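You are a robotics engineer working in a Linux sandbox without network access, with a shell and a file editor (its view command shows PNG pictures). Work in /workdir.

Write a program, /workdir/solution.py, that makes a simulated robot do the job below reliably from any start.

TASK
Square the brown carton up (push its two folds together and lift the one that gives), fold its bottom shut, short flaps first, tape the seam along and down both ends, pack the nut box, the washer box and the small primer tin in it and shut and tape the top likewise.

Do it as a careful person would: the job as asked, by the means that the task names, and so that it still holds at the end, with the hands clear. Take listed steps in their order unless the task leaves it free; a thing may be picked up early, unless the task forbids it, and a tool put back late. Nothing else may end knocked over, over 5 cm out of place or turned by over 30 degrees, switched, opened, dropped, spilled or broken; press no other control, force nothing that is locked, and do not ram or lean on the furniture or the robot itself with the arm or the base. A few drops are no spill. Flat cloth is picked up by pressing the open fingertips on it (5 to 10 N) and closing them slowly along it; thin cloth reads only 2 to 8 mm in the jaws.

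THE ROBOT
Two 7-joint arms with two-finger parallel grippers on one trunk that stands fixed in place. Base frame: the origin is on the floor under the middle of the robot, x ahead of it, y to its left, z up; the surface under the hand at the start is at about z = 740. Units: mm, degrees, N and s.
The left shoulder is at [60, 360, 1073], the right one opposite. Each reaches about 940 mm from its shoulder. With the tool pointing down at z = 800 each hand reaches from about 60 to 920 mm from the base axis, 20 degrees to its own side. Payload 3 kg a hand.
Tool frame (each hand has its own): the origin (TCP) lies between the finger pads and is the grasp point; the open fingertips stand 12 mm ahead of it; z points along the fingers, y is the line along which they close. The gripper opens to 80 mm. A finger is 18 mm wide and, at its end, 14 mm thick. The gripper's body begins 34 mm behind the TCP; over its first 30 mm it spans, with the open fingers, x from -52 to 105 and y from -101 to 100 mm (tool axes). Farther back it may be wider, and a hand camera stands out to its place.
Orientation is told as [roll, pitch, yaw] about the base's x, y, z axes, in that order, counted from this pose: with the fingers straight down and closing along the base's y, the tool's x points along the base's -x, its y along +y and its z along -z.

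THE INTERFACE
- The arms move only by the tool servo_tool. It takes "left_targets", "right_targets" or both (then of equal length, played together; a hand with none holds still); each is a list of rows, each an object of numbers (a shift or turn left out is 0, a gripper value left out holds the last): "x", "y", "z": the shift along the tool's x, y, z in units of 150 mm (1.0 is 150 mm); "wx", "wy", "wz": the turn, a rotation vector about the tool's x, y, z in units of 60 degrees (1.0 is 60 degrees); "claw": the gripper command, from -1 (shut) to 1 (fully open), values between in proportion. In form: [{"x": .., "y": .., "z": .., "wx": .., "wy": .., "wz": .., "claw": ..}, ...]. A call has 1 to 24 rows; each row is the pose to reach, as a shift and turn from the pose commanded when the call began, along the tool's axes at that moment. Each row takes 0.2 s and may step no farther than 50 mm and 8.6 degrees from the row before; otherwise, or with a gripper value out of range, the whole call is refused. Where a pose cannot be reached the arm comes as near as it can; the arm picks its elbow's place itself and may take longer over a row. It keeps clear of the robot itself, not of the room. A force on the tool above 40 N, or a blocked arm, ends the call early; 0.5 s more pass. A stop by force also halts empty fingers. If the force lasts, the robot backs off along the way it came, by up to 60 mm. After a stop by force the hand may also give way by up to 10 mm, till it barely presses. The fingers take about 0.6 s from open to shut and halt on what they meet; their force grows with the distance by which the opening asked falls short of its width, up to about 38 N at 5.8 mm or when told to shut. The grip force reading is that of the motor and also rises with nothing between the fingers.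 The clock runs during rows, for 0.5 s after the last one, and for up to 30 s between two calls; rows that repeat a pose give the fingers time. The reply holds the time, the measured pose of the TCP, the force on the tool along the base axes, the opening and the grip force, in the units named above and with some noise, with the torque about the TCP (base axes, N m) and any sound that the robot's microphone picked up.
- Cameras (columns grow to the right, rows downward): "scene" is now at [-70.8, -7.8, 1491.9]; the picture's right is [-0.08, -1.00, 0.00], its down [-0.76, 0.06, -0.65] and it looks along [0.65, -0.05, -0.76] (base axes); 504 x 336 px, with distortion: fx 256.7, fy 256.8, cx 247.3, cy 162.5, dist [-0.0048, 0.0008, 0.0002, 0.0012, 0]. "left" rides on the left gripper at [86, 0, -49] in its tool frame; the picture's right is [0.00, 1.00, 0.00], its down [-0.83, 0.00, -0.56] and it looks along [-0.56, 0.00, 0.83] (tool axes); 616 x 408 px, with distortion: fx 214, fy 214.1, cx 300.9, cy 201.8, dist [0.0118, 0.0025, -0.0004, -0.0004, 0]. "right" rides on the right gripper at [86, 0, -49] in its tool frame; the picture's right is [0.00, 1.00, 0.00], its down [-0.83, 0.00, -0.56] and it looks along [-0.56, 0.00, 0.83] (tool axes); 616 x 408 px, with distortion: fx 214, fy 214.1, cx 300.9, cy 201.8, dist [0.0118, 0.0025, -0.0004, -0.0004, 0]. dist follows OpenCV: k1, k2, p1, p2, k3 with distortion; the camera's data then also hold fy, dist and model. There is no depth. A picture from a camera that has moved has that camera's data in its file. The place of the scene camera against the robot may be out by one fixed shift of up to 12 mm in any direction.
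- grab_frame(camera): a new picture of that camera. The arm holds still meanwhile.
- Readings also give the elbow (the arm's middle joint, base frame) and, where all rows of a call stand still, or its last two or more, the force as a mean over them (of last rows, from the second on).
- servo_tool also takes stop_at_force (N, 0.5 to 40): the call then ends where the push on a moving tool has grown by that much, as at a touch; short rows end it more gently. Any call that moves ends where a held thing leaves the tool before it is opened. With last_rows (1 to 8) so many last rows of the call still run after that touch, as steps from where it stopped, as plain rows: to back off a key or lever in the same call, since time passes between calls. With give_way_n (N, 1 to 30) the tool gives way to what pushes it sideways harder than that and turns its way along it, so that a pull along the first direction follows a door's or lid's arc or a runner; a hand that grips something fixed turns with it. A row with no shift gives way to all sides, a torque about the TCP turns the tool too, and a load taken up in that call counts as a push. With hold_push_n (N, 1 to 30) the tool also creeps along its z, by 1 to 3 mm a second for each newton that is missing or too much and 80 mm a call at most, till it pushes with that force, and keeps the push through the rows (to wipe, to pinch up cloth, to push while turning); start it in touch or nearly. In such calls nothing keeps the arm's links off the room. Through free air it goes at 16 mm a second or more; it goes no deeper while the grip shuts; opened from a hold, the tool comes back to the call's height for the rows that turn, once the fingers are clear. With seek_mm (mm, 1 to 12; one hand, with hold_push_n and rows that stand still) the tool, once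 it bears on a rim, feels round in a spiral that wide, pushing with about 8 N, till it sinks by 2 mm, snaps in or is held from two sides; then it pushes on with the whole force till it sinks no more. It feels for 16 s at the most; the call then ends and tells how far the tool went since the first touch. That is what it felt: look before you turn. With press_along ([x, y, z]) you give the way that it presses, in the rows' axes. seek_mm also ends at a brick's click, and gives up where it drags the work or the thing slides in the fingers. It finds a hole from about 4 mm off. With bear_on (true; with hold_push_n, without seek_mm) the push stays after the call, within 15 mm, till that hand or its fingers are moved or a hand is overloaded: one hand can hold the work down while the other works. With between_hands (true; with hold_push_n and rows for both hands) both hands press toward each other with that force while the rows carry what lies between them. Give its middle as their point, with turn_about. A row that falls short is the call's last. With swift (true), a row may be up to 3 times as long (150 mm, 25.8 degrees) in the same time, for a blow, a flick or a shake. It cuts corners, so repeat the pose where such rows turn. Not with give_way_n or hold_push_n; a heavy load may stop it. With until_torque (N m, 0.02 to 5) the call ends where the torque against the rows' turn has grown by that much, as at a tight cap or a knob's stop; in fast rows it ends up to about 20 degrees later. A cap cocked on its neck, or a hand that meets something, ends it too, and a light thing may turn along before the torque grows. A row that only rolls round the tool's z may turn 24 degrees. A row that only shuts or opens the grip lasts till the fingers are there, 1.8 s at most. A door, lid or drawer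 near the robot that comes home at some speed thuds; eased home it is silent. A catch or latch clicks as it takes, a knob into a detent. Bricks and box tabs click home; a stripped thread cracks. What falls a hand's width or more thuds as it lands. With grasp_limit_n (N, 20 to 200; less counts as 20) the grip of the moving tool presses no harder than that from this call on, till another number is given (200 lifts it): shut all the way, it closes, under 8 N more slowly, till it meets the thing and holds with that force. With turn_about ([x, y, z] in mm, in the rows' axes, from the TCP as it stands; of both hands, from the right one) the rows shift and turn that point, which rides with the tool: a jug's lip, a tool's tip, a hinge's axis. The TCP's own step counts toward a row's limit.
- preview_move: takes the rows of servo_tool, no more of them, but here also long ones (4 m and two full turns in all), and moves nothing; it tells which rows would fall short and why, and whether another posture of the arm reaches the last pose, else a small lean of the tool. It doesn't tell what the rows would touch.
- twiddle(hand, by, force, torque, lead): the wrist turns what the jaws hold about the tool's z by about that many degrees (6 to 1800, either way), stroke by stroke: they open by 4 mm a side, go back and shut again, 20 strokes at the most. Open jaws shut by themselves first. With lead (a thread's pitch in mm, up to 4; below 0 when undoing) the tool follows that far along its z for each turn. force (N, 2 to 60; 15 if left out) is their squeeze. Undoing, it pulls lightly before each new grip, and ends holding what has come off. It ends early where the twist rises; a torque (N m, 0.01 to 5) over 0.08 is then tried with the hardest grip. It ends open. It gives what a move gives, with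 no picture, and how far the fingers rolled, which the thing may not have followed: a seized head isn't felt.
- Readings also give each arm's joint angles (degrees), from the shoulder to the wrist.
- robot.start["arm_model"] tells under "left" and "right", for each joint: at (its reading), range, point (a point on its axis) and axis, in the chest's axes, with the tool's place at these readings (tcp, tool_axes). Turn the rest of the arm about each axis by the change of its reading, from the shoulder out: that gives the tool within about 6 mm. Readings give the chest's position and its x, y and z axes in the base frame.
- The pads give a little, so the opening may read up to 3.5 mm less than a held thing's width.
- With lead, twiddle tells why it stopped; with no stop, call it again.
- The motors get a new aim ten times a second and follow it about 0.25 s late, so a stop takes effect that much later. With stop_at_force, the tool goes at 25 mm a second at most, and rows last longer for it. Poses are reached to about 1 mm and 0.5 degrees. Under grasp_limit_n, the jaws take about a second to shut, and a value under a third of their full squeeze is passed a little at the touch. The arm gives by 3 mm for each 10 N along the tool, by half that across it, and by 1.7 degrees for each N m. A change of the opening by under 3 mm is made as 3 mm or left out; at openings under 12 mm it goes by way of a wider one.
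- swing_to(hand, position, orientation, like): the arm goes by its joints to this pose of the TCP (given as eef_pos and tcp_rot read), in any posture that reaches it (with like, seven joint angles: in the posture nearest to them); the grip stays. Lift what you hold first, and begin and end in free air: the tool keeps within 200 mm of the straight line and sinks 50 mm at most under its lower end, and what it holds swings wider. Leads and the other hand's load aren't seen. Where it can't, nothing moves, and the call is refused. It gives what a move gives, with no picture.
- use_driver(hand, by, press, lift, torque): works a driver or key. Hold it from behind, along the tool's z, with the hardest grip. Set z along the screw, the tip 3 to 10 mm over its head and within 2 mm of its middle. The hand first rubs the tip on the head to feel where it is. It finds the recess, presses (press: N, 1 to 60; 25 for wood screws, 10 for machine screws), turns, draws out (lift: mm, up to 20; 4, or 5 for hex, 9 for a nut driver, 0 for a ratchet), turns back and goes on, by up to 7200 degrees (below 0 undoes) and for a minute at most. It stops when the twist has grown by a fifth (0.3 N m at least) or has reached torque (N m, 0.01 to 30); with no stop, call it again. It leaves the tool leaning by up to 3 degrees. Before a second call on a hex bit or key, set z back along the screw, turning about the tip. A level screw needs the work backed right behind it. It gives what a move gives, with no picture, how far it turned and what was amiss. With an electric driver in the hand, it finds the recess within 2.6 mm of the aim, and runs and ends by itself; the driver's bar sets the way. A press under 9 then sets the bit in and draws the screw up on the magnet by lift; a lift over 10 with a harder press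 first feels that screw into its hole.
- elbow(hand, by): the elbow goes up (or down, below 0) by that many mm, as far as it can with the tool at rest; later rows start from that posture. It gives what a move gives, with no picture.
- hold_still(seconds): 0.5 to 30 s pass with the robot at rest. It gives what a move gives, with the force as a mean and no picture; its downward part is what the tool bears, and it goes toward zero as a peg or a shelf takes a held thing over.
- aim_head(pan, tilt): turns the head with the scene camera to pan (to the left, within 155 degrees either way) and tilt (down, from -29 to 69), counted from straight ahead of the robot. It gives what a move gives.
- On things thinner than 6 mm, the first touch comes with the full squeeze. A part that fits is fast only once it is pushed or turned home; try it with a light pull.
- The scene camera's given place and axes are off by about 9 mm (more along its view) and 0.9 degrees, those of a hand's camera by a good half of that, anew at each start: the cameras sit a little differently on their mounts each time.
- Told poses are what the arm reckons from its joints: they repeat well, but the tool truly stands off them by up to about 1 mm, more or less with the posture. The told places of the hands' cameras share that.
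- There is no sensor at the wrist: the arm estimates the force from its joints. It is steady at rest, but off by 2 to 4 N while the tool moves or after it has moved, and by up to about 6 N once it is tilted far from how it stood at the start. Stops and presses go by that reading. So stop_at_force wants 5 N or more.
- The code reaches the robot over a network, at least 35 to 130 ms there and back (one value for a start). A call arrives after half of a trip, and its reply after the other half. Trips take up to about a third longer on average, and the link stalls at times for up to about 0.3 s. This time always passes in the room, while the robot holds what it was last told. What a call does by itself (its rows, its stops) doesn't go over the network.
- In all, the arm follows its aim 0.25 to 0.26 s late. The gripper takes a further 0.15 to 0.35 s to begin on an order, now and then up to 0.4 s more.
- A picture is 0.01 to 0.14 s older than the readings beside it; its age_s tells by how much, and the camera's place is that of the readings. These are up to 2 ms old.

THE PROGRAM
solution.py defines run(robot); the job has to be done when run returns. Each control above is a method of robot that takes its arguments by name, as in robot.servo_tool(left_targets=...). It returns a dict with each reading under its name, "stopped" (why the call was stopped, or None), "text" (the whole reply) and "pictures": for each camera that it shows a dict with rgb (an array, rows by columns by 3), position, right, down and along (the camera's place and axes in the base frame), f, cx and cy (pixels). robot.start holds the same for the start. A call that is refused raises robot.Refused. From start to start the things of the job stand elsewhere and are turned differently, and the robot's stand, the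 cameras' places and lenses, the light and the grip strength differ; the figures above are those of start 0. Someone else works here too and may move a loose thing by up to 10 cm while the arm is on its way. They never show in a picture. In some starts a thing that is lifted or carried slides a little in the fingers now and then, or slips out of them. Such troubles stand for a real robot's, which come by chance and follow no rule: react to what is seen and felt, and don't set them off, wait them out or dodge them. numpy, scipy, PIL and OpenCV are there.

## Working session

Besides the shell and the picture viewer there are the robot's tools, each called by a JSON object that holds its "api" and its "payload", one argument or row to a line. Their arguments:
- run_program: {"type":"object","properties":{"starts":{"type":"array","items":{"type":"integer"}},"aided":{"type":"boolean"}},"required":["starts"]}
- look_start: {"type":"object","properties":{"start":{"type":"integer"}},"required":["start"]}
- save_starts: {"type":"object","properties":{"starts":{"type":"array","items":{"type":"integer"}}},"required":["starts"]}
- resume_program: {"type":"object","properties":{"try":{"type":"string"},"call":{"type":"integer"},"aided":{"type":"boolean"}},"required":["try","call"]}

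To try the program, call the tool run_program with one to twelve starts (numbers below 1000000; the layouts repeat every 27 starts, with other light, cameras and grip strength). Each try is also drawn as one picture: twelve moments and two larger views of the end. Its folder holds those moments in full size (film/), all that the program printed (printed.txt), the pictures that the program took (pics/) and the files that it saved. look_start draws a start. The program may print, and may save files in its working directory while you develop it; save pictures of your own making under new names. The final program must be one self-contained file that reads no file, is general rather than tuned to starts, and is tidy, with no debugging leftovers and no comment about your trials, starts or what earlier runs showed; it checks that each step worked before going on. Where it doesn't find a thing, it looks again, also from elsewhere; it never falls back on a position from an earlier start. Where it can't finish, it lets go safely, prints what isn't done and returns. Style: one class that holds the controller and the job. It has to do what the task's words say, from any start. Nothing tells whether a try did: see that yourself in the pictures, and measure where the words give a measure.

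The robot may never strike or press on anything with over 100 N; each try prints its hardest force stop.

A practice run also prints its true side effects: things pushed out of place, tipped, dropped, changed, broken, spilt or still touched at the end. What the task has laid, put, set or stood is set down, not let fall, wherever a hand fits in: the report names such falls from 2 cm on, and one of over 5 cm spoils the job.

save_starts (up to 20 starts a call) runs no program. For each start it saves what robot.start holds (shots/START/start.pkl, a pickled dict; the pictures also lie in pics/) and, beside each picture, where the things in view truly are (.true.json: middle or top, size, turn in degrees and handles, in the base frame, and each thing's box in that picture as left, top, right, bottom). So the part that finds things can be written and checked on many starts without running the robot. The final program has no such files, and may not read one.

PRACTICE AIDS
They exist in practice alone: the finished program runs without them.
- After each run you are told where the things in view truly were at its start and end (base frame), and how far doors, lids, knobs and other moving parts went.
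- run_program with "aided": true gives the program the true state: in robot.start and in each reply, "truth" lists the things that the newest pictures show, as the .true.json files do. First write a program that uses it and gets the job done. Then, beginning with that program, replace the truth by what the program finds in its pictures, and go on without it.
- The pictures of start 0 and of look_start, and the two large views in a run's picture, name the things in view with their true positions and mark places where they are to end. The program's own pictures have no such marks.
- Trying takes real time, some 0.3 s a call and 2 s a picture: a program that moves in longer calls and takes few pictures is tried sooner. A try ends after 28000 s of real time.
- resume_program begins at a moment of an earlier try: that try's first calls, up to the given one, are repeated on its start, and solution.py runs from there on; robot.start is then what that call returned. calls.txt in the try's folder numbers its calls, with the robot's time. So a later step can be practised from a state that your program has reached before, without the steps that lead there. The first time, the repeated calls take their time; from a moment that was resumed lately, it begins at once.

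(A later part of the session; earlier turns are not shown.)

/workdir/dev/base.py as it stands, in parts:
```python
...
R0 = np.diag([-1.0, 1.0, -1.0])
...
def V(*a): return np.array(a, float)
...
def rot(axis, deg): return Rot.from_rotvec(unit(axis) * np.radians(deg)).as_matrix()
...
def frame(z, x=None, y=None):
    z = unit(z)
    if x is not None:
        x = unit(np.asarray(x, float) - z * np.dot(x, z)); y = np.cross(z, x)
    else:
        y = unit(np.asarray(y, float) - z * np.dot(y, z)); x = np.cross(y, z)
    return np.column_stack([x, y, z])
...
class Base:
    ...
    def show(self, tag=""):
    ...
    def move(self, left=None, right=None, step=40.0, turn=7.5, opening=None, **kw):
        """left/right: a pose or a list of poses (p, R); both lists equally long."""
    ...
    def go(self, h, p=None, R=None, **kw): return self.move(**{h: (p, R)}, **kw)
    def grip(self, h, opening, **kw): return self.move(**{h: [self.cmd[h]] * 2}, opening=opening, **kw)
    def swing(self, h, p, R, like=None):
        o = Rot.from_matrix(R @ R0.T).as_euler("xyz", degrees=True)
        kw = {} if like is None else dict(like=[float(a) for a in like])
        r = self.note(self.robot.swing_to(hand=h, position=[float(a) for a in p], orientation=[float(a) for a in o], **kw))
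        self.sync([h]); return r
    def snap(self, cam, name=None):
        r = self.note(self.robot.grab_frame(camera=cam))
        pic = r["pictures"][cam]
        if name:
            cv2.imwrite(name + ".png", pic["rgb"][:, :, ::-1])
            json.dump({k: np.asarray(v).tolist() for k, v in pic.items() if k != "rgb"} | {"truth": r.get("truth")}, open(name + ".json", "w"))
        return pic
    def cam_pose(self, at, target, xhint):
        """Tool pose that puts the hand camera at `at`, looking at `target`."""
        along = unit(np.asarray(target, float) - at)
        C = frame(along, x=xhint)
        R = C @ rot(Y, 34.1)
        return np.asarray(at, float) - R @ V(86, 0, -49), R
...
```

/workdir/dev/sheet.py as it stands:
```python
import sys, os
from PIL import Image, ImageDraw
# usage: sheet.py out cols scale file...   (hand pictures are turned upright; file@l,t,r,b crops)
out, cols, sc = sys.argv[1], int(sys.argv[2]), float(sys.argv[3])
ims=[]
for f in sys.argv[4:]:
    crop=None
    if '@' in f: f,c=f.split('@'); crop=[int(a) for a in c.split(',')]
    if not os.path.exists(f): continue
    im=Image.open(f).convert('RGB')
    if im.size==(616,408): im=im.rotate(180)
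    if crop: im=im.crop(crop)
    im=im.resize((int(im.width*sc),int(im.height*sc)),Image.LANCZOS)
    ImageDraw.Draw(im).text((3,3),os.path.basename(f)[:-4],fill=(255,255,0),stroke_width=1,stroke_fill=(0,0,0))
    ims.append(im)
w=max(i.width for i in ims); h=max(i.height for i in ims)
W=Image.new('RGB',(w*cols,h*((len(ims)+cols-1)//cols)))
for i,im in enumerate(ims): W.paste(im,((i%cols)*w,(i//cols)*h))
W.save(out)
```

```bash
cd /workdir; R=runs/004_start6; head -30 $R/printed.txt | cut -c1-250; python3 dev/sheet.py pics/a.png 3 1.0 $R/g{0,1,2,3,4}.png $R/v{0,2,4,5}.png
```

```text
{'name': 'red tape gun', 'centre': [599.0, -646.0, 769.0], 'size': [307.0, 125.0, 58.0], 'yaw': 1.0, 'tilt': 0, 'foot_top_z': [740.0, 798.0], 'handles': [[506.0, -665.0, 769.0]], 't': 0.0}
[5.1] near
    l p[ 558.3  177.6 1047.6] e[ 0.   0.  -0.1] r[0. 0. 0.] F[ 0.7  1.1 -0.3] T[-0.15, 0.12, 0.15] o80.0 g0.1 q[15, -2, 5, 124, 0, 58, 20]
    r p[ 728.7 -676.3  859.3] e[-0.3 -0.3  0.3] r[ 0. 10.  0.] F[ 0.3  1.8 -0.2] T[-0.31, -0.02, 0.12] o80.0 g0.1 q[-19, 56, -9, 62, 4, 72, -26]
    right joints allow a turn about the tool's z of: [160.0, -200.0]
[11.2] grip
    l p[ 558.3  177.6 1047.7] e[0. 0. 0.] r[0. 0. 0.] F[1.3 0.7 0.1] T[-0.04, 0.07, -0.01] o80.0 g0.1 q[15, -2, 5, 124, 0, 58, 20]
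    r p[ 506.  -665.2  768.7] e[ 0.  -0.2 -0.3] r[-0.1 -0.1  1.2] F[0.5 1.5 0.1] T[0.0, 0.15, -0.04] o22.0 g30.8 q[-26, 31, -7, 127, 10, 22, -43]
    right joints allow a turn about the tool's z of: [190.0, -210.0]
[12.7] lift
    l p[ 558.5  177.3 1047.5] e[ 0.2 -0.3 -0.2] r[0. 0. 0.] F[ 0.6 -0.3 -1.1] T[0.06, 0.06, 0.12] o80.0 g0.0 q[15, -2, 5, 124, 0, 58, 20]
    r p[ 505.5 -665.1  918.2] e[-0.5 -0.1 -0.8] r[0.  0.6 1. ] F[-0.1 -0.3 -4.6] T[-0.23, 0.35, -0.02] o22.0 g30.5 q[-22, 12, -12, 128, 3, 41, -38]
    right joints allow a turn about the tool's z of: [160.0, -170.0]
[ 560.    21.2 1016.2]
[15.9] left
    l p[ 559.8   20.8 1016.4] e[-0.2 -0.4  0.2] r[  0.  -33.3 -90. ] F[-0.5  1.8 -0.9] T[-0.13, 0.1, 0.15] o80.0 g0.1 q[18, 8, 11, 122, 44, 41, -92]
    r p[ 505.9 -665.1  919.5] e[-0.1 -0.1  0.5] r[ 0.1 -0.1  1. ] F[ 0.1  0.1 -4.4] T[-0.2, 0.53, -0.07] o22.0 g30.9 q[-22, 11, -12, 129, 4, 40, -38]
    left joints allow a turn about the tool's z of: [110.0, -210.0]
[21.6] v0
    l p[ 559.9   20.8 1015.6] e[-0.1 -0.4 -0.6] r[  0.1 -33.2 -89.9] F[2.  0.5 0.4] T[-0.01, 0.3, -0.04] o80.0 g0.1 q[18, 8, 11, 122, 44, 41, -92]
    r p[332.6  22.2 959.6] e[ 0.9 -0.4 -0.4] r[0.  0.1 0.1] F[-0.7 -0.8 -3.1] T[-0.19, 0.2, 0.06] o22.0 g31.4 q[15, -5, 40, 141, 5, 43, 51]
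    right joints allow a turn about the tool's z of: [100.0, -260.0]
      T red tape gun {'centre': [406.0, 40.0, 898.0], 'size': [307.0, 125.0, 58.0], 'yaw': 0.0, 'tilt': 40, 'foot_top_z': [776.0, 1019.0]}
[24.6] v1
    l p[ 559.9   20.8 1015.5] e[-0.1 -0.4 -0.7] r[  0.1 -33.2 -89.9] F[ 0.9  2.1 -1.2] T[-0.23, 0.14, 0.05] o80.0 g0.0 q[18, 8, 11, 122, 44, 41, -92]
    r p[ 383.  -146.3  959.8] e[ 0.4 -0.9 -0.2] r[ 0.  0. 45.] F[ 1.   0.4 -5.2] T[-0.3, 0.26, -0.06] o22.0 g30.7 q[16, -18, 18, 156, 8, 42, -18]
    right joints allow a turn about the tool's z of: [170.0, -200.0]
      T red tape gun {'centre': [423.0, -82.0, 898.0], 'size': [307.0, 125.0, 58.0], 'yaw': 45.0, 'tilt': 40, 'foot_top_z': [776.0, 1019.0]}
[28.9] v2
    l p[ 559.9   21.  1015.6] e[-0.1 -0.2 -0.6] r[  0.1 -33.2 -89.9] F[-1.6  2.  -0.7] T[-0.12, 0.0, 0.15] o80.0 g0.0 q[18, 8, 11, 122, 44, 41, -92]
```

View /workdir/pics/a.png

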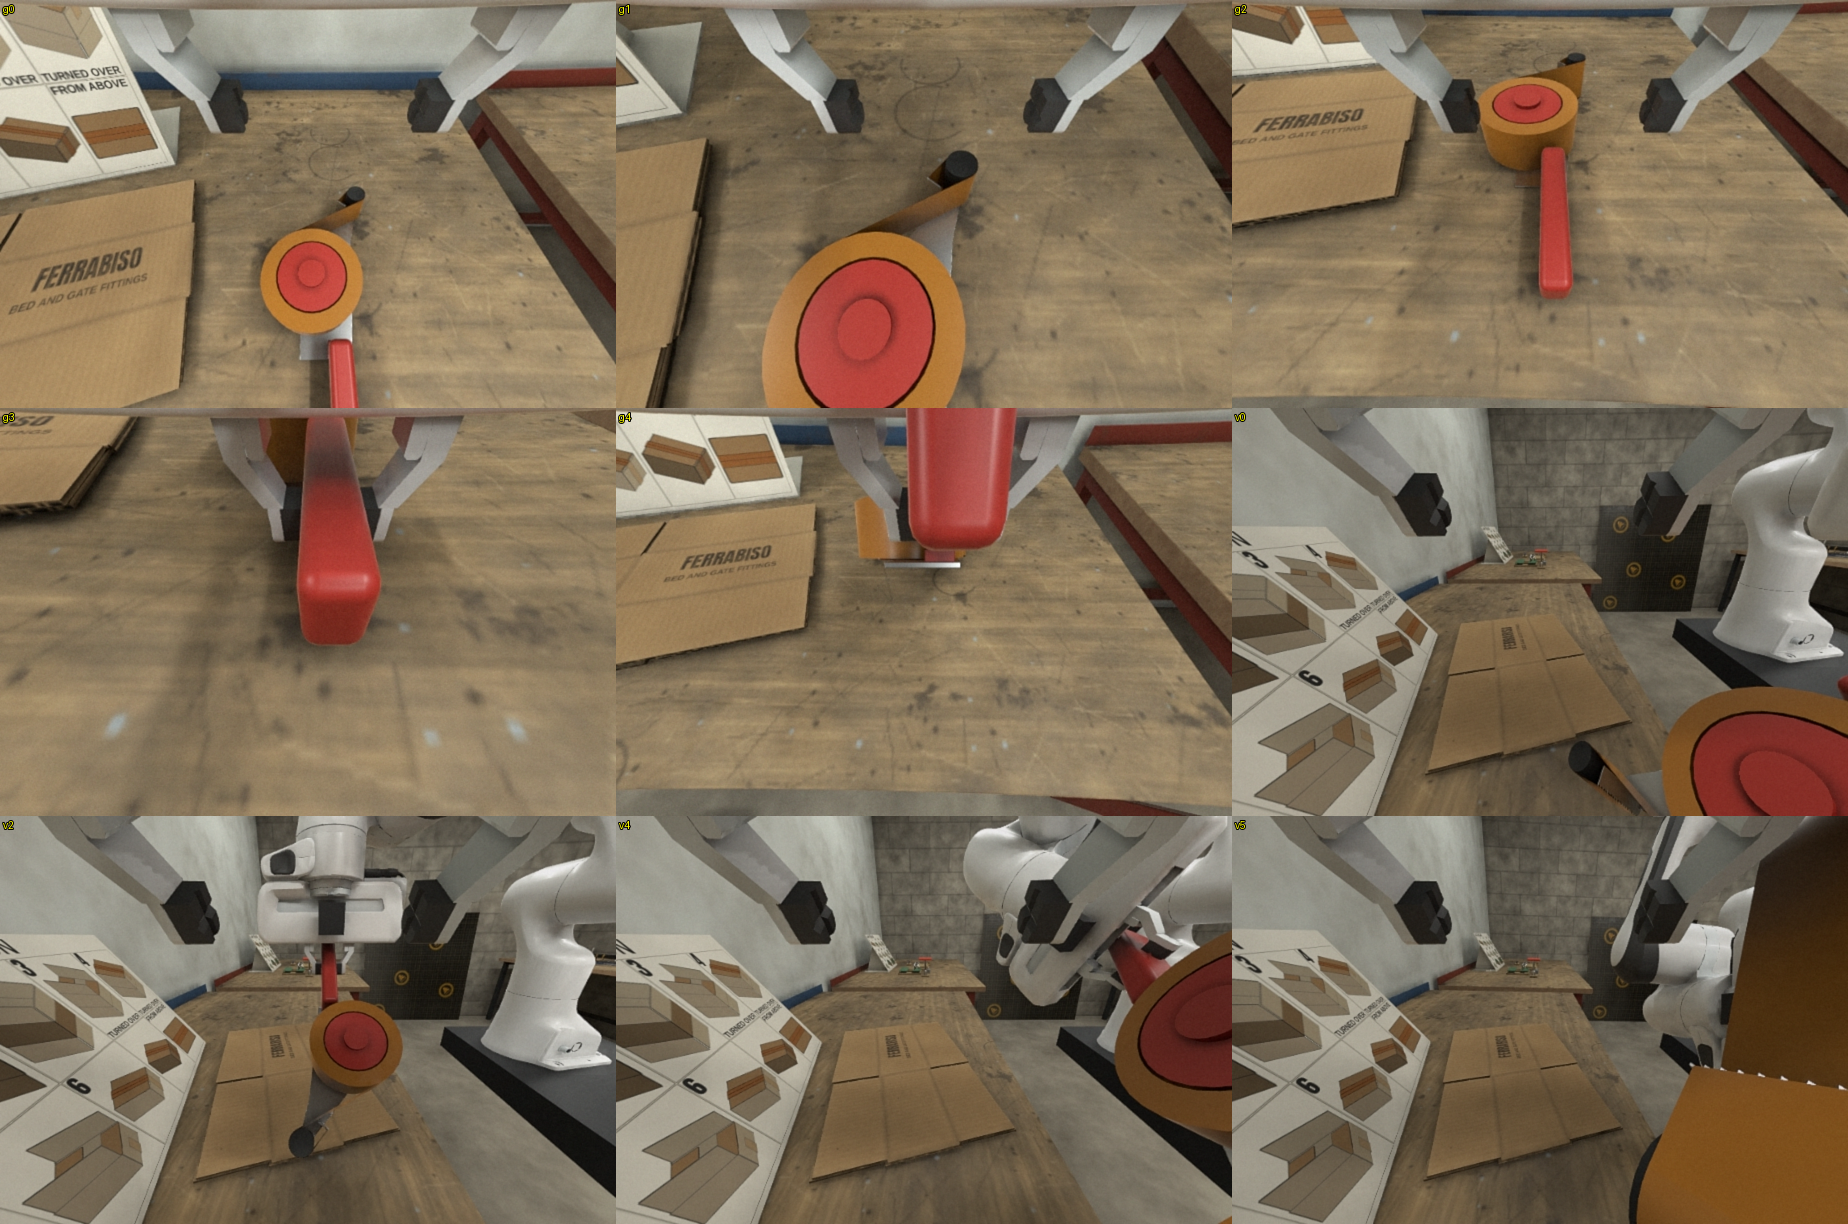

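```bash
cd /workdir; cat > dev/vis.py <<'EOF'
import json, numpy as np, cv2
def load(path):
    path=path[:-4] if path.endswith('.png') else path
    c=json.load(open(path+'.json')); c['rgb']=cv2.imread(path+'.png')[:,:,::-1].copy()
    for k in ('position','right','down','along','dist'): c[k]=np.array(c[k],float)
    return c
def project(c,P):
    P=np.asarray(P,float)-c['position']
    z=P@c['along']; z=np.where(z>1,z,np.nan); x=P@c['right']/z; y=P@c['down']/z
    k1,k2,p1,p2,k3=c['dist']; r2=x*x+y*y; s=1+k1*r2+k2*r2*r2+k3*r2**3
    xd=x*s+2*p1*x*y+p2*(r2+2*x*x); yd=y*s+p1*(r2+2*y*y)+2*p2*x*y
    return np.stack([c['f']*xd+c['cx'],c['fy']*yd+c['cy']],-1)
def ray(c,uv):
    K=np.array([[c['f'],0,c['cx']],[0,c['fy'],c['cy']],[0,0,1]])
    n=cv2.undistortPoints(np.array(uv,float).reshape(-1,1,2),K,c['dist']).reshape(-1,2)
    return n[:,:1]*c['right']+n[:,1:]*c['down']+c['along']
def rectify(c,o,u,v,ur,vr,s,grid=None):
    a=np.arange(ur[0],ur[1],1/s); b=np.arange(vr[1],vr[0],-1/s)
    P=np.asarray(o,float)+a[None,:,None]*np.asarray(u,float)+b[:,None,None]*np.asarray(v,float)
    uv=np.nan_to_num(project(c,P),nan=-10).astype(np.float32)
    im=cv2.remap(c['rgb'],uv[...,0],uv[...,1],cv2.INTER_CUBIC)
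    if grid:
        ov=im.copy()
        for g in np.arange(np.ceil(ur[0]/grid)*grid,ur[1],grid):
            x=int(round((g-ur[0])*s)); cv2.line(ov,(x,0),(x,im.shape[0]),(0,255,255),1); cv2.putText(im,f'{g:.0f}',(x+2,12),0,0.4,(255,255,0))
        for g in np.arange(np.ceil(vr[0]/grid)*grid,vr[1],grid):
            y=int(round((vr[1]-g)*s)); cv2.line(ov,(0,y),(im.shape[1],y),(0,255,255),1); cv2.putText(im,f'{g:.0f}',(2,y-2),0,0.4,(255,255,0))
        im=cv2.addWeighted(im,0.75,ov,0.25,0)
    return im
def save(p,im): cv2.imwrite(p,np.ascontiguousarray(im[:,:,::-1]) if im.ndim==3 else im)
EOF
cat > dev/e3.py <<'EOF'
def run(robot):
    b = Base(robot)
    g = b.truth["red tape gun"]; c = V(*g["centre"]); h = V(*g["handles"][0]); print(g)
    G = rot(Z, g["yaw"])
    t = c + G @ V(135, -22, 26)
    b.go("right", c + V(60, 0, 200), rot(Z,-100)@R0)
    for i,(off,tt) in enumerate([(V(0,0,125), t),(V(0,0,85), t),(V(0,0,130), c+G@V(40,8,26)),(V(0,0,130), c+G@V(-90,-18,15))]):
        p, R = b.cam_pose(tt + off, tt, rot(Z,-100)@-X)
        b.go("right", p, R); b.show("near"); b.snap("right", f"n{i}")
    p, R = b.cam_pose(t + V(50,70,50), t-V(0,0,20), V(50,70,0))
    b.go("right", p+60*Z, R); b.go("right", p, R); b.show("near"); b.snap("right", f"n4")
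    b.go("right", c + V(60, 0, 200), R0)
    b.go("right", c + V(0, -60, 200), rot(Z,90)@R0)
    b.go("right", c + V(0, -90, 0), rot(Z,90)@R0); b.show("near"); b.snap("right", f"n5")
    b.go("right", c + V(100, -70, 0), rot(Z,90)@R0); b.show("near"); b.snap("right", f"n6")
EOF
cat dev/base.py dev/e3.py > solution.py
```

```text
(no output)
```

{"api": "run_program", "payload": {
  "starts": [6],
  "aided": true
}}

```text
start 6: the program ran to its end; ended at 22 s after 18 calls; force stops 0; side effects: none; picture: runs/005_start6/film.png
truly, at the start (base frame, mm): brown carton middle [597.0, -196.0, 742.0], turned -75.0 degrees; nut box middle [475.0, 95.0, 759.0], turned -86.0 degrees; brown carton inside top [554.0, -207.0, 828.0], turned -75.0 degrees; washer box middle [745.0, 122.0, 756.0], turned 1.0 degrees; small primer tin middle [546.0, 265.0, 760.0], turned 28.0 degrees; brown carton back bottom flap middle [550.0, -384.0, 752.0], turned to 0.0 degrees (shut 90.0, open 0.0); brown carton back wall middle [641.0, -360.0, 752.0], turned to 178.0 degrees (shut 90.0, open 0.0); brown carton front bottom flap middle [507.0, -220.0, 742.0], turned to 0.0 degrees (shut 90.0, open 0.0); brown carton back top flap middle [732.0, -336.0, 752.0], turned to 0.0 degrees (shut 90.0, open 0.0); brown carton left bottom flap middle [501.0, -185.0, 749.0], turned to 0.0 degrees (shut 90.0, open 0.0); brown carton left wall middle [588.0, -162.0, 749.0], turned to 2.0 degrees (shut 90.0, open 0.0); red tape gun middle [599.0, -646.0, 769.0], turned 1.0 degrees; brown carton front top flap middle [688.0, -171.0, 742.0], turned to 0.0 degrees (shut 90.0, open 0.0); brown carton left top flap middle [675.0, -139.0, 749.0], turned to 0.0 degrees (shut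 90.0, open 0.0)
truly, at the end (base frame, mm): brown carton middle [597.0, -196.0, 742.0], turned -75.0 degrees; nut box middle [475.0, 95.0, 759.0], turned -86.0 degrees; brown carton inside top [554.0, -207.0, 828.0], turned -75.0 degrees; washer box middle [745.0, 122.0, 756.0], turned 1.0 degrees; small primer tin middle [546.0, 265.0, 760.0], turned 28.0 degrees; red tape gun middle [596.0, -643.0, 769.0], turned 0.0 degrees; brown carton back wall middle [641.0, -360.0, 752.0], turned to 178.0 degrees (shut 90.0, open 0.0); brown carton back bottom flap middle [550.0, -384.0, 752.0], turned to 0.0 degrees (shut 90.0, open 0.0); brown carton back top flap middle [732.0, -336.0, 752.0], turned to 0.0 degrees (shut 90.0, open 0.0)
truly, parts that move: brown carton back bottom flap turns from 90 (shut) to 0 (open) degrees: 0 at the start, 0 to 0 on the way, 0 at the end; brown carton back wall turns from 90 (shut) to 0 (open) degrees: 178 at the start, 178 to 178 on the way, 178 at the end; brown carton front bottom flap turns from 90 (shut) to 0 (open) degrees: 0 at the start, 0 to 0 on the way, 0 at the end; brown carton back top flap turns from 90 (shut) to 0 (open) degrees: 0 at the start, 0 to 0 on the way, 0 at the end; brown carton left bottom flap turns from 90 (shut) to 0 (open) degrees: 0 at the start, 0 to 0 on the way, 0 at the end; brown carton left wall turns from 90 (shut) to 0 (open) degrees: 2 at the start, 2 to 2 on the way, 2 at the end; brown carton front top flap turns from 90 (shut) to 0 (open) degrees: 0 at the start, 0 to 0 on the way, 0 at the end; brown carton left top flap turns from 90 (shut) to 0 (open) degrees: 0 at the start, 0 to 0 on the way, 0 at the end
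 0.4] T[-0.17, -0.15, 0.07] o80.0 g0.0 q[15, -2, 5, 124, 0, 58, 20]
    r p[ 727.6 -708.5  833.7] e[0.8 0.2 2.5] r[  0.2  34.  -99.7] F[0.1 2.6 0.1] T[-0.35, -0.18, -0.05] o80.0 g0.1 q[-35, 71, 0, 41, 30, 85, 57]
    right joints allow a turn about the tool's z of: [60.0, -280.0]
[6.0] near
    l p[ 558.4  177.4 1047.7] e[ 0.1 -0.2  0. ] r[0. 0. 0.] F[-0.2 -0.8  0.6] T[0.1, 0.0, 0.07] o80.0 g0.1 q[15, -2, 5, 124, 0, 58, 20]
    r p[ 727.1 -709.2  791.3] e[ 0.3 -0.5  0.1] r[  0.   34.1 -99.9] F[ 0.7  1.7 -0.4] T[-0.15, 0.12, 0.04] o80.0 g0.1 q[-36, 77, 1, 36, 30, 84, 57]
    right joints allow a turn about the tool's z of: [60.0, -270.0]
[7.4] near
    l p[ 558.5  177.3 1047.5] e[ 0.2 -0.3 -0.2] r[0. 0. 0.] F[ 0.1 -0.2  1.9] T[-0.03, 0.05, 0.04] o80.0 g0.1 q[15, -2, 5, 124, 0, 58, 20]
    r p[ 630.6 -680.2  834.9] e[-0.7  0.2 -1.3] r[  0.2  34.1 -99.9] F[ 1.4  1.7 -1. ] T[0.01, -0.02, 0.23] o80.0 g0.0 q[-36, 45, -1, 87, 34, 68, 45]
    right joints allow a turn about the tool's z of: [80.0, -290.0]
[8.8] near
    l p[ 558.4  177.6 1047.6] e[ 0.1  0.  -0.1] r[0. 0. 0.] F[-0.2  0.1  0.1] T[-0.04, -0.05, 0.14] o80.0 g0.1 q[15, -2, 5, 124, 0, 58, 20]
    r p[ 501.8 -708.3  824.9] e[ 0.1  0.3 -0.3] r[  0.3  34.2 -99.9] F[ 1.9  1.2 -0.4] T[0.07, 0.11, 0.04] o80.0 g0.1 q[-42, 35, -5, 107, 33, 65, 32]
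    right joints allow a turn about the tool's z of: [90.0, -290.0]
[12.0] near
    l p[ 557.9  177.9 1047.7] e[-0.4  0.3  0. ] r[ 0.  -0.1  0. ] F[-1.2 -0.6 -0.7] T[0.12, 0.0, 0.09] o80.0 g0.0 q[15, -2, 5, 124, 0, 58, 20]
    r p[ 728.5 -673.9  822.8] e[ 0.2  0.2 -0.1] r[   0.   -16.9 -125.4] F[-0.8  1.4  0.8] T[-0.16, 0.13, 0.14] o80.0 g0.1 q[-6, 57, -24, 72, 4, 58, 103]
    right joints allow a turn about the tool's z of: [20.0, -330.0]
[21.0] near
    l p[ 558.3  177.4 1047.6] e[ 0.  -0.2 -0.1] r[0. 0. 0.] F[0.  0.6 0.1] T[0.02, 0.01, -0.06] o80.0 g0.1 q[15, -2, 5, 124, 0, 58, 20]
    r p[ 599.6 -736.   768.3] e[ 0.6  0.  -0.7] r[ 0.2  0.1 90. ] F[-0.3  1.2  0. ] T[-0.21, 0.03, -0.03] o80.0 g0.0 q[-45, 45, 11, 100, -13, 36, -117]
    right joints allow a turn about the tool's z of: [270.0, -110.0]
[22.3] near
    l p[ 558.1  178.  1047.9] e[-0.2  0.4  0.2] r[ 0.  -0.1  0. ] F[0.1 0.5 0.6] T[0.01, 0.07, 0.09] o80.0 g0.1 q[15, -2, 5, 124, 0, 58, 20]
    r p[ 698.6 -716.1  769.1] e[-0.4 -0.1  0.1] r[ 0.3  0.  90. ] F[-0.1  1.5  0. ] T[-0.31, 0.08, -0.03] o80.0 g0.0 q[-37, 57, 11, 77, -13, 48, -113]
    right joints allow a turn about the tool's z of: [260.0, -110.0]
```

```bash
cd /workdir; R=runs/005_start6; python3 dev/sheet.py pics/a.png 2 1.2 $R/n{1,4,5,6}.png; python3 - <<'EOF'
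import sys; sys.path.insert(0,'dev')
from vis import *
a=np.radians(0.7); u=np.array([np.cos(a),np.sin(a),0]); v=np.array([-np.sin(a),np.cos(a),0])
R='runs/005_start6/'
i0=rectify(load(R+'n0'),[599,-646,795],u,v,(40,170),(-75,45),5,10)
i2=rectify(load(R+'n2'),[599,-646,793],u,v,(-50,170),(-75,75),4,10)
i3=rectify(load(R+'n3'),[599,-646,782],u,v,(-170,0),(-60,20),4,10)
W=np.zeros((920,1530,3),np.uint8); W[:600,:650]=i0; W[:600,650:]=i2; W[600:,:680]=i3
save('pics/b.png',W)
EOF
```

```text
(no output)
```

View /workdir/pics/a.png

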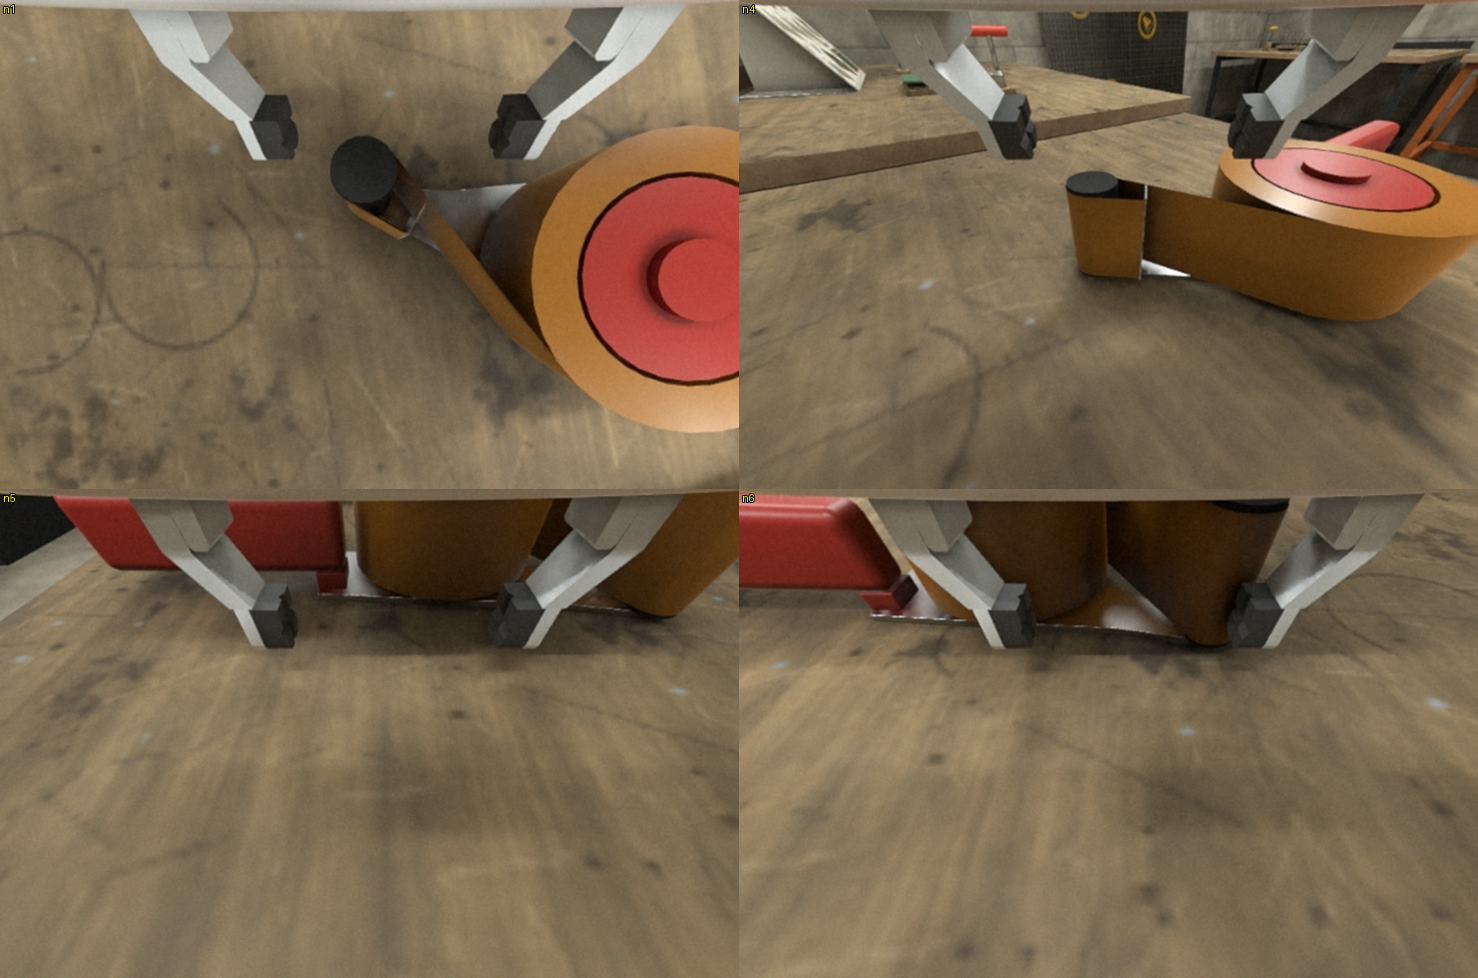

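View /workdir/pics/b.png

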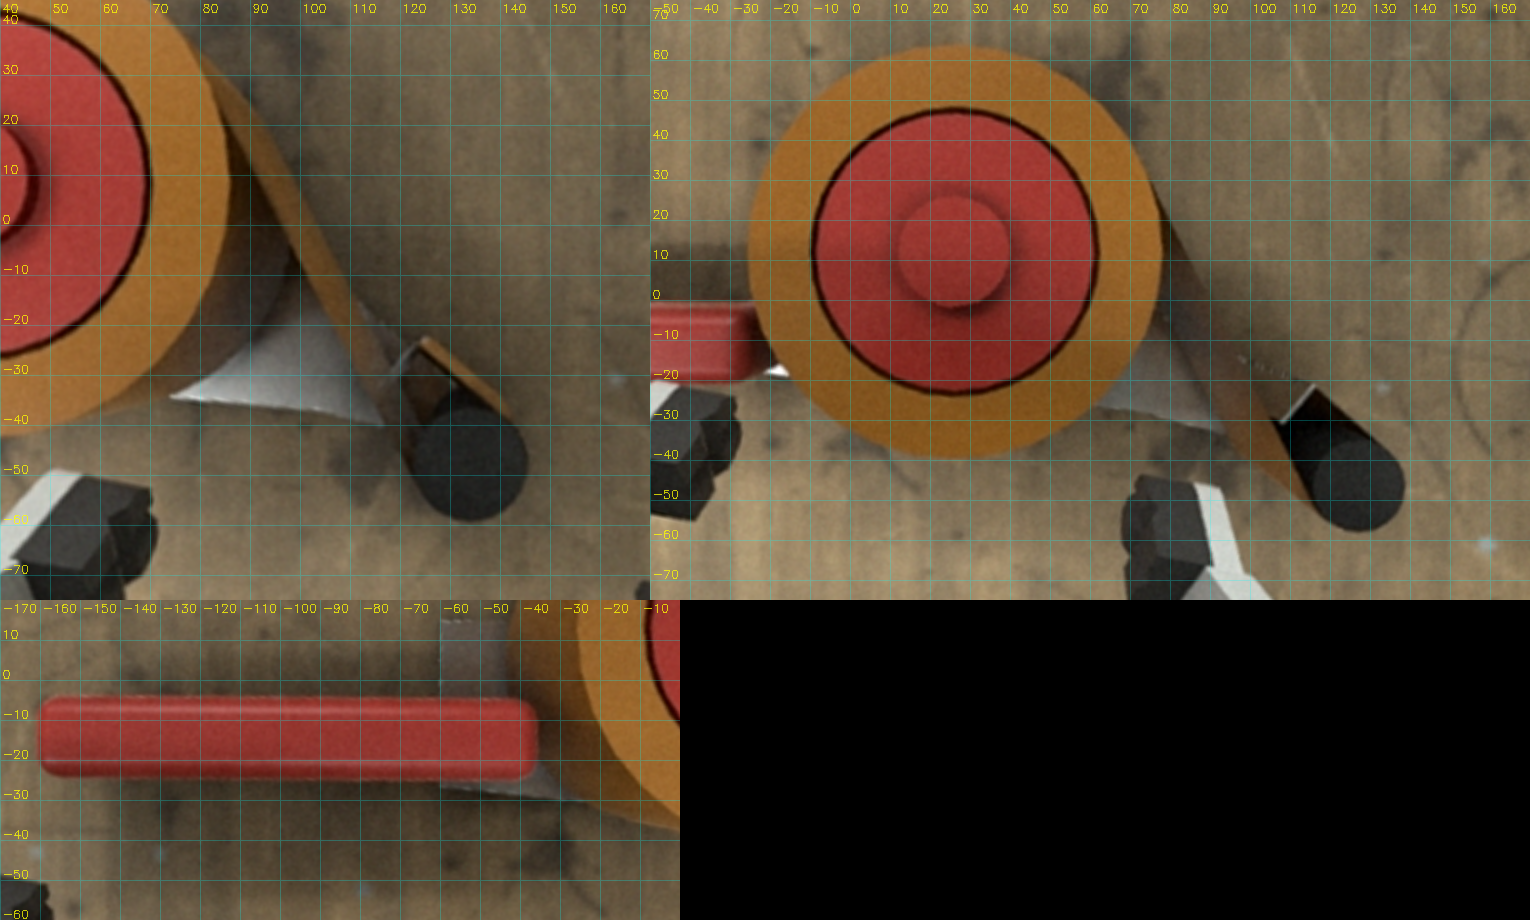

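```bash
cd /workdir; cat > dev/e4.py <<'EOF'
def angles(b):
    b.snap("scene")
    print("      ", {k.replace("brown carton ", ""): t["now"] for k, t in b.truth.items() if "now" in t and t["t"] == b.r["time_s"]}, {k:v for k,v in b.truth["brown carton inside"].items() if k in ("top","yaw")}, [ (t["centre"], t["tilt"]) for t in [b.truth["brown carton"]] if t["t"] == b.r["time_s"]])
def run(robot):
    b = Base(robot)
    # hand portraits
    tg = V(560, -60, 1000)
    Rl = frame(V(0,-1,-0.68), x=Y)
    p, R = b.cam_pose(tg + V(0, 260, 60), tg + V(0,0,60), -Z)
    b.move(left=(p, R), right=(tg, R0)); b.show("portrait"); b.snap("left", "hand_side")
    b.move(right=(tg + V(0,60,0), rot(Z, 90) @ R0)); b.show("portrait"); b.snap("left", "hand_back")
    b.grip("right", 0); b.snap("left", "hand_back_shut")
    b.move(right=(tg + V(0,150,40), rot(Z, 90) @ R0)); b.show("portrait"); b.snap("left", "finger_back")
    b.move(right=(tg + V(0,0,40), rot(Z, 90) @ R0))
    b.move(right=(tg + V(0,0,40), R0))
    b.move(right=(tg + V(0,50,60), R0)); b.show("portrait"); b.snap("left", "finger_side")
    b.move(right=(V(560,-400,950), R0), left=(V(560,200,950), R0))
    C = b.truth["brown carton"]; c = V(*C["centre"]); c[2] = 740
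    u = rot(Z, C["yaw"]) @ X; n = rot(Z, C["yaw"]) @ Y
    A = c - 120 * u; H = c + 120 * u + 3 * Z
    RL = frame(-Z, x=-u); RR = frame(-Z, x=u)
    RR = rot(n, 20) @ RR
    print(RR)
    b.move(left=(A - 13 * u + 100 * Z, RL), right=(H + 200 * u + 100 * Z, RR), opening=50); b.show("above")
    b.move(left=(A - 13 * u + 14 * Z, RL), right=(H + 200 * u + 14 * Z, RR)); b.show("down"); b.snap("left", "l0"); b.snap("right", "r0")
    b.go("right", H + 170 * u + 14 * Z, stop_at_force=6, step=3); b.show("touch"); angles(b); b.snap("left", "l1"); b.snap("right", "r1")
    p0 = b.cmd["right"][0]
    def arc(a): return p0 + 168 * ((np.cos(np.radians(a)) - np.cos(np.radians(2))) * u + (np.sin(np.radians(a)) - np.sin(np.radians(2))) * Z)
    a0 = 2
    for a in (8, 20, 35, 50):
        b.move(right=[(arc(x), None) for x in np.linspace(a0, a, 5)[1:]]); a0 = a
        b.show(f"arc {a}"); angles(b)
    b.snap("left", "l2"); b.snap("right", "r2")
EOF
cat dev/base.py dev/e4.py > solution.py
```

```text
(no output)
```

{"api": "run_program", "payload": {
  "starts": [2],
  "aided": true
}}

```text
start 2: the program ran to its end; ended at 34 s after 31 calls; force stops 0; side effects: none; picture: runs/006_start2/film.png
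truly, at the start (base frame, mm): brown carton middle [690.0, -265.0, 742.0], turned -90.0 degrees; nut box middle [582.0, 5.0, 759.0], turned 82.0 degrees; brown carton inside top [645.0, -265.0, 828.0], turned -90.0 degrees; washer box middle [792.0, 94.0, 756.0], turned 147.0 degrees; small primer tin middle [742.0, 3.0, 760.0], turned -155.0 degrees; brown carton front bottom flap middle [596.0, -265.0, 742.0], turned to 0.0 degrees (shut 90.0, open 0.0); brown carton left bottom flap middle [600.0, -230.0, 749.0], turned to 0.0 degrees (shut 90.0, open 0.0); brown carton back bottom flap middle [596.0, -435.0, 752.0], turned to 0.0 degrees (shut 90.0, open 0.0); brown carton right bottom flap middle [600.0, -470.0, 745.0], turned to -0.0 degrees (shut 90.0, open 0.0); brown carton left wall middle [690.0, -230.0, 749.0], turned to 2.0 degrees (shut 90.0, open 0.0); brown carton back wall middle [690.0, -435.0, 752.0], turned to 178.0 degrees (shut 90.0, open 0.0)
truly, at the end (base frame, mm): brown carton middle [691.0, -258.0, 742.0], turned -90.0 degrees; nut box middle [582.0, 5.0, 759.0], turned 82.0 degrees; brown carton inside top [646.0, -258.0, 828.0], turned -90.0 degrees; small primer tin middle [742.0, 3.0, 760.0], turned -155.0 degrees; brown carton left wall middle [691.0, -223.0, 749.0], turned to 2.0 degrees (shut 90.0, open 0.0); brown carton left bottom flap middle [601.0, -223.0, 749.0], turned to 0.0 degrees (shut 90.0, open 0.0); brown carton left top flap middle [781.0, -223.0, 749.0], turned to 0.0 degrees (shut 90.0, open 0.0); brown carton right wall middle [691.0, -463.0, 745.0], turned to 2.0 degrees (shut 90.0, open 0.0); brown carton back wall middle [691.0, -428.0, 752.0], turned to 178.0 degrees (shut 90.0, open 0.0); brown carton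 front bottom flap middle [597.0, -258.0, 742.0], turned to 0.0 degrees (shut 90.0, open 0.0); brown carton front top flap middle [785.0, -258.0, 742.0], turned to 0.0 degrees (shut 90.0, open 0.0); brown carton right bottom flap middle [601.0, -463.0, 745.0], turned to -0.0 degrees (shut 90.0, open 0.0); brown carton right top flap middle [781.0, -463.0, 745.0], turned to -0.0 degrees (shut 90.0, open 0.0); brown carton back bottom flap middle [597.0, -428.0, 752.0], turned to 0.0 degrees (shut 90.0, open 0.0); brown carton back top flap middle [785.0, -428.0, 752.0], turned to 0.0 degrees (shut 90.0, open 0.0); red tape gun middle [724.0, -726.0, 769.0], turned 10.0 degrees
truly, parts that move: brown carton front bottom flap turns from 90 (shut) to 0 (open) degrees: 0 at the start, 0 to 0 on the way, 0 at the end; brown carton left bottom flap turns from 90 (shut) to 0 (open) degrees: 0 at the start, 0 to 0 on the way, 0 at the end; brown carton back bottom flap turns from 90 (shut) to 0 (open) degrees: 0 at the start, 0 to 0 on the way, 0 at the end; brown carton right bottom flap turns from 90 (shut) to 0 (open) degrees: -0 at the start, -0 to -0 on the way, -0 at the end; brown carton left wall turns from 90 (shut) to 0 (open) degrees: 2 at the start, 2 to 2 on the way, 2 at the end; brown carton back wall turns from 90 (shut) to 0 (open) degrees: 178 at the start, 178 to 178 on the way, 178 at the end; brown carton left top flap turns from 90 (shut) to 0 (open) degrees: 0 at the start, 0 to 0 on the way, 0 at the end; brown carton front top flap turns from 90 (shut) to 0 (open) degrees: 0 at the start, 0 to 0 on the way, 0 at the end
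[0.5 2.8 0. ] r[ -0.1   0.  -90.1] F[ 0.   2.9 -1.2] T[-0.04, -0.11, -0.22] o50.0 g0.0 q[33, 84, 16, 29, -17, 69, -49]
    r p[ 689.6 -561.   757.3] e[0. 0. 0.] r[  0. -20.  90.] F[ 0.8 -4.   0.8] T[0.19, 0.2, -0.17] o50.0 g0.0 q[-32, 50, 12, 91, 12, 47, -122]
    STOPPED stopped in row 10 (right hand): the force on the tool changed by as much as was asked; the commanded pose now lies on the row's line, as far along as the tool got
    right joints allow a turn about the tool's z of: [260.0, -120.0] | stopped in row 10 (right hand): the force on the tool changed by as much as was asked; the commanded pose now lies on the row's line, as far along as the tool got
       {} {'top': [646.0, -258.0, 829.0], 'yaw': -90.0} []
[29.6] arc 8
    l p[ 690.5 -129.3  754.1] e[0.5 2.7 0.1] r[ -0.1   0.  -90.1] F[ 0.1  1.8 -1.1] T[-0.07, -0.13, -0.15] o50.0 g0.1 q[33, 83, 16, 30, -17, 68, -49]
    r p[ 689.8 -560.   774.4] e[ 0.2 -0.5 -0.4] r[ -0.1 -20.   90. ] F[ 0.7 -2.3 -0.1] T[0.13, 0.07, -0.16] o50.0 g0.0 q[-32, 48, 13, 92, 12, 49, -122]
    right joints allow a turn about the tool's z of: [260.0, -120.0]
       {} {'top': [646.0, -258.0, 828.0], 'yaw': -90.0} []
[31.1] arc 20
    l p[ 690.5 -129.3  754. ] e[0.5 2.7 0. ] r[ -0.1   0.  -90.1] F[ 0.1  1.8 -1.3] T[-0.11, -0.15, -0.11] o50.0 g0.0 q[33, 83, 16, 30, -17, 68, -49]
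    r p[ 689.7 -551.1  808.1] e[ 0.1 -0.1 -0.8] r[  0. -20.  90.] F[ 1.2 -1.7  0.1] T[0.11, 0.2, -0.12] o50.0 g0.0 q[-32, 44, 13, 95, 12, 50, -120]
    right joints allow a turn about the tool's z of: [260.0, -120.0]
       {} {'top': [646.0, -258.0, 828.0], 'yaw': -90.0} []
[32.6] arc 35
    l p[ 690.5 -129.3  754. ] e[0.5 2.7 0. ] r[ -0.1   0.  -90.1] F[-0.2  1.4 -1.5] T[-0.17, -0.2, -0.16] o50.0 g0.1 q[33, 83, 16, 30, -17, 68, -49]
    r p[ 689.4 -531.1  847.3] e[-0.2 -0.4 -0.5] r[ -0.1 -20.   90. ] F[ 1.6 -1.  -0.6] T[0.14, 0.05, -0.05] o50.0 g0.0 q[-32, 39, 14, 98, 12, 52, -118]
    right joints allow a turn about the tool's z of: [260.0, -120.0]
       {} {'top': [646.0, -258.0, 828.0], 'yaw': -90.0} []
[34.1] arc 50
    l p[ 690.4 -129.3  754. ] e[0.4 2.7 0. ] r[ -0.1   0.  -90.1] F[-0.1  1.4 -1.4] T[-0.19, -0.13, -0.07] o50.0 g0.1 q[33, 83, 16, 30, -17, 68, -49]
    r p[ 689.4 -500.8  879.4] e[-0.2  0.3 -0.7] r[ -0.1 -20.   90. ] F[ 1.5 -2.9  0.5] T[0.35, 0.18, -0.06] o50.0 g0.1 q[-30, 34, 16, 100, 13, 53, -116]
    right joints allow a turn about the tool's z of: [250.0, -130.0]
       {} {'top': [646.0, -258.0, 828.0], 'yaw': -90.0} []
```

```bash
cd /workdir; R=runs/006_start2; head -32 $R/printed.txt | grep -v "joints allow" | cut -c1-220; python3 dev/sheet.py pics/a.png 3 1.0 $R/hand_*.png $R/finger_*.png $R/l1.png $R/r0.png $R/r1.png $R/r2.png
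```

```text
[4.1] portrait
    l p[ 559.6  111.4 1103.8] e[-0.4  0.2  0.1] r[  0.  -55.8 -90. ] F[1.1 1.2 1.1] T[-0.06, 0.05, -0.1] o80.1 g0.1 q[17, -3, -4, 127, 65, 62, -113]
    r p[560.3 -60.3 999.9] e[ 0.3 -0.3 -0.1] r[ 0.  -0.1  0.1] F[ 0.3 -1.2 -0.1] T[0.11, 0.13, 0.1] o80.1 g0.0 q[14, 11, 17, 116, -4, 54, 34]
[8.0] portrait
    l p[ 559.5  111.2 1103.8] e[-0.5 -0.   0.1] r[  0.  -55.7 -90. ] F[1.  0.9 1. ] T[-0.08, 0.06, -0.1] o80.1 g0.0 q[17, -3, -4, 127, 65, 62, -113]
    r p[560.3   0.1 999.9] e[ 0.3  0.1 -0.1] r[ 0.   0.  90.1] F[ 0.9 -2.9  0.5] T[0.22, 0.12, -0.06] o80.1 g0.0 q[10, 17, 27, 108, -10, 56, -48]
[11.0] portrait
    l p[ 561.5  117.7 1107.3] e[1.5 6.5 3.6] r[  0.3 -56.6 -90. ] F[ 0.5 13.4  6.2] T[-0.76, -0.13, -0.34] o79.8 g0.1 q[16, -3, -4, 127, 66, 63, -114]
    r p[ 561.7   85.8 1036.4] e[ 1.7 -4.2 -3.6] r[ 0.  -1.4 89.9] F[ -0.5 -13.2  -5.1] T[1.26, -0.06, 0.13] o0.0 g16.6 q[17, 25, 28, 93, -12, 64, -41]
[16.6] portrait
    l p[ 560.   111.1 1103.9] e[ 0.  -0.1  0.2] r[  0.3 -55.9 -90.2] F[1.1 1.5 0. ] T[0.0, 0.14, 0.03] o80.1 g0.2 q[17, -3, -4, 127, 66, 62, -114]
    r p[ 560.3  -10.2 1060. ] e[ 0.3 -0.2  0. ] r[ 0.1  0.1 -0.1] F[ 0.3 -1.4  1. ] T[0.16, 0.03, 0.02] o0.0 g17.0 q[15, 12, 22, 106, -5, 63, 38]
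[[ 0.  -1.  -0. ]
 [-0.9 -0.   0.3]
 [-0.3  0.  -0.9]]
[23.3] above
    l p[ 690.6 -131.9  841.5] e[0.6 0.1 1.5] r[  0.    0.  -90.2] F[-1.2  1.3  1.8] T[0.04, -0.22, -0.14] o50.0 g0.0 q[30, 70, 18, 42, -18, 70, -47]
    r p[ 689.7 -584.7  843.3] e[-0.3  0.3  0.3] r[ -0.1 -20.   90.3] F[ 0.5 -1.2  0.1] T[0.12, 0.14, -0.03] o50.0 g0.1 q[-34, 42, 12, 91, 12, 56, -122]
[24.9] down
    l p[ 689.5 -131.2  753.9] e[-0.5  0.8 -0.1] r[  0.   -0.1 -90.1] F[-0.7  1.3  0.3] T[0.03, -0.14, -0.04] o50.0 g0.1 q[33, 84, 16, 29, -17, 68, -49]
    r p[ 689.6 -584.9  756.7] e[-0.4  0.1 -0.3] r[  0. -20.  90.] F[ 1.6 -3.1  0.3] T[0.24, 0.32, -0.01] o50.0 g0.0 q[-33, 52, 12, 88, 11, 50, -123]
[27.9] touch
    l p[ 690.5 -129.2  754. ] e[0.5 2.8 0. ] r[ -0.1   0.  -90.1] F[ 0.   2.9 -1.2] T[-0.04, -0.11, -0.22] o50.0 g0.0 q[33, 84, 16, 29, -17, 69, -49]
    r p[ 689.6 -561.   757.3] e[0. 0. 0.] r[  0. -20.  90.] F[ 0.8 -4.   0.8] T[0.19, 0.2, -0.17] o50.0 g0.0 q[-32, 50, 12, 91, 12, 47, -122]
    STOPPED stopped in row 10 (right hand): the force on the tool changed by as much as was asked; the commanded pose now lies on the row's line, as far along as the tool got
```

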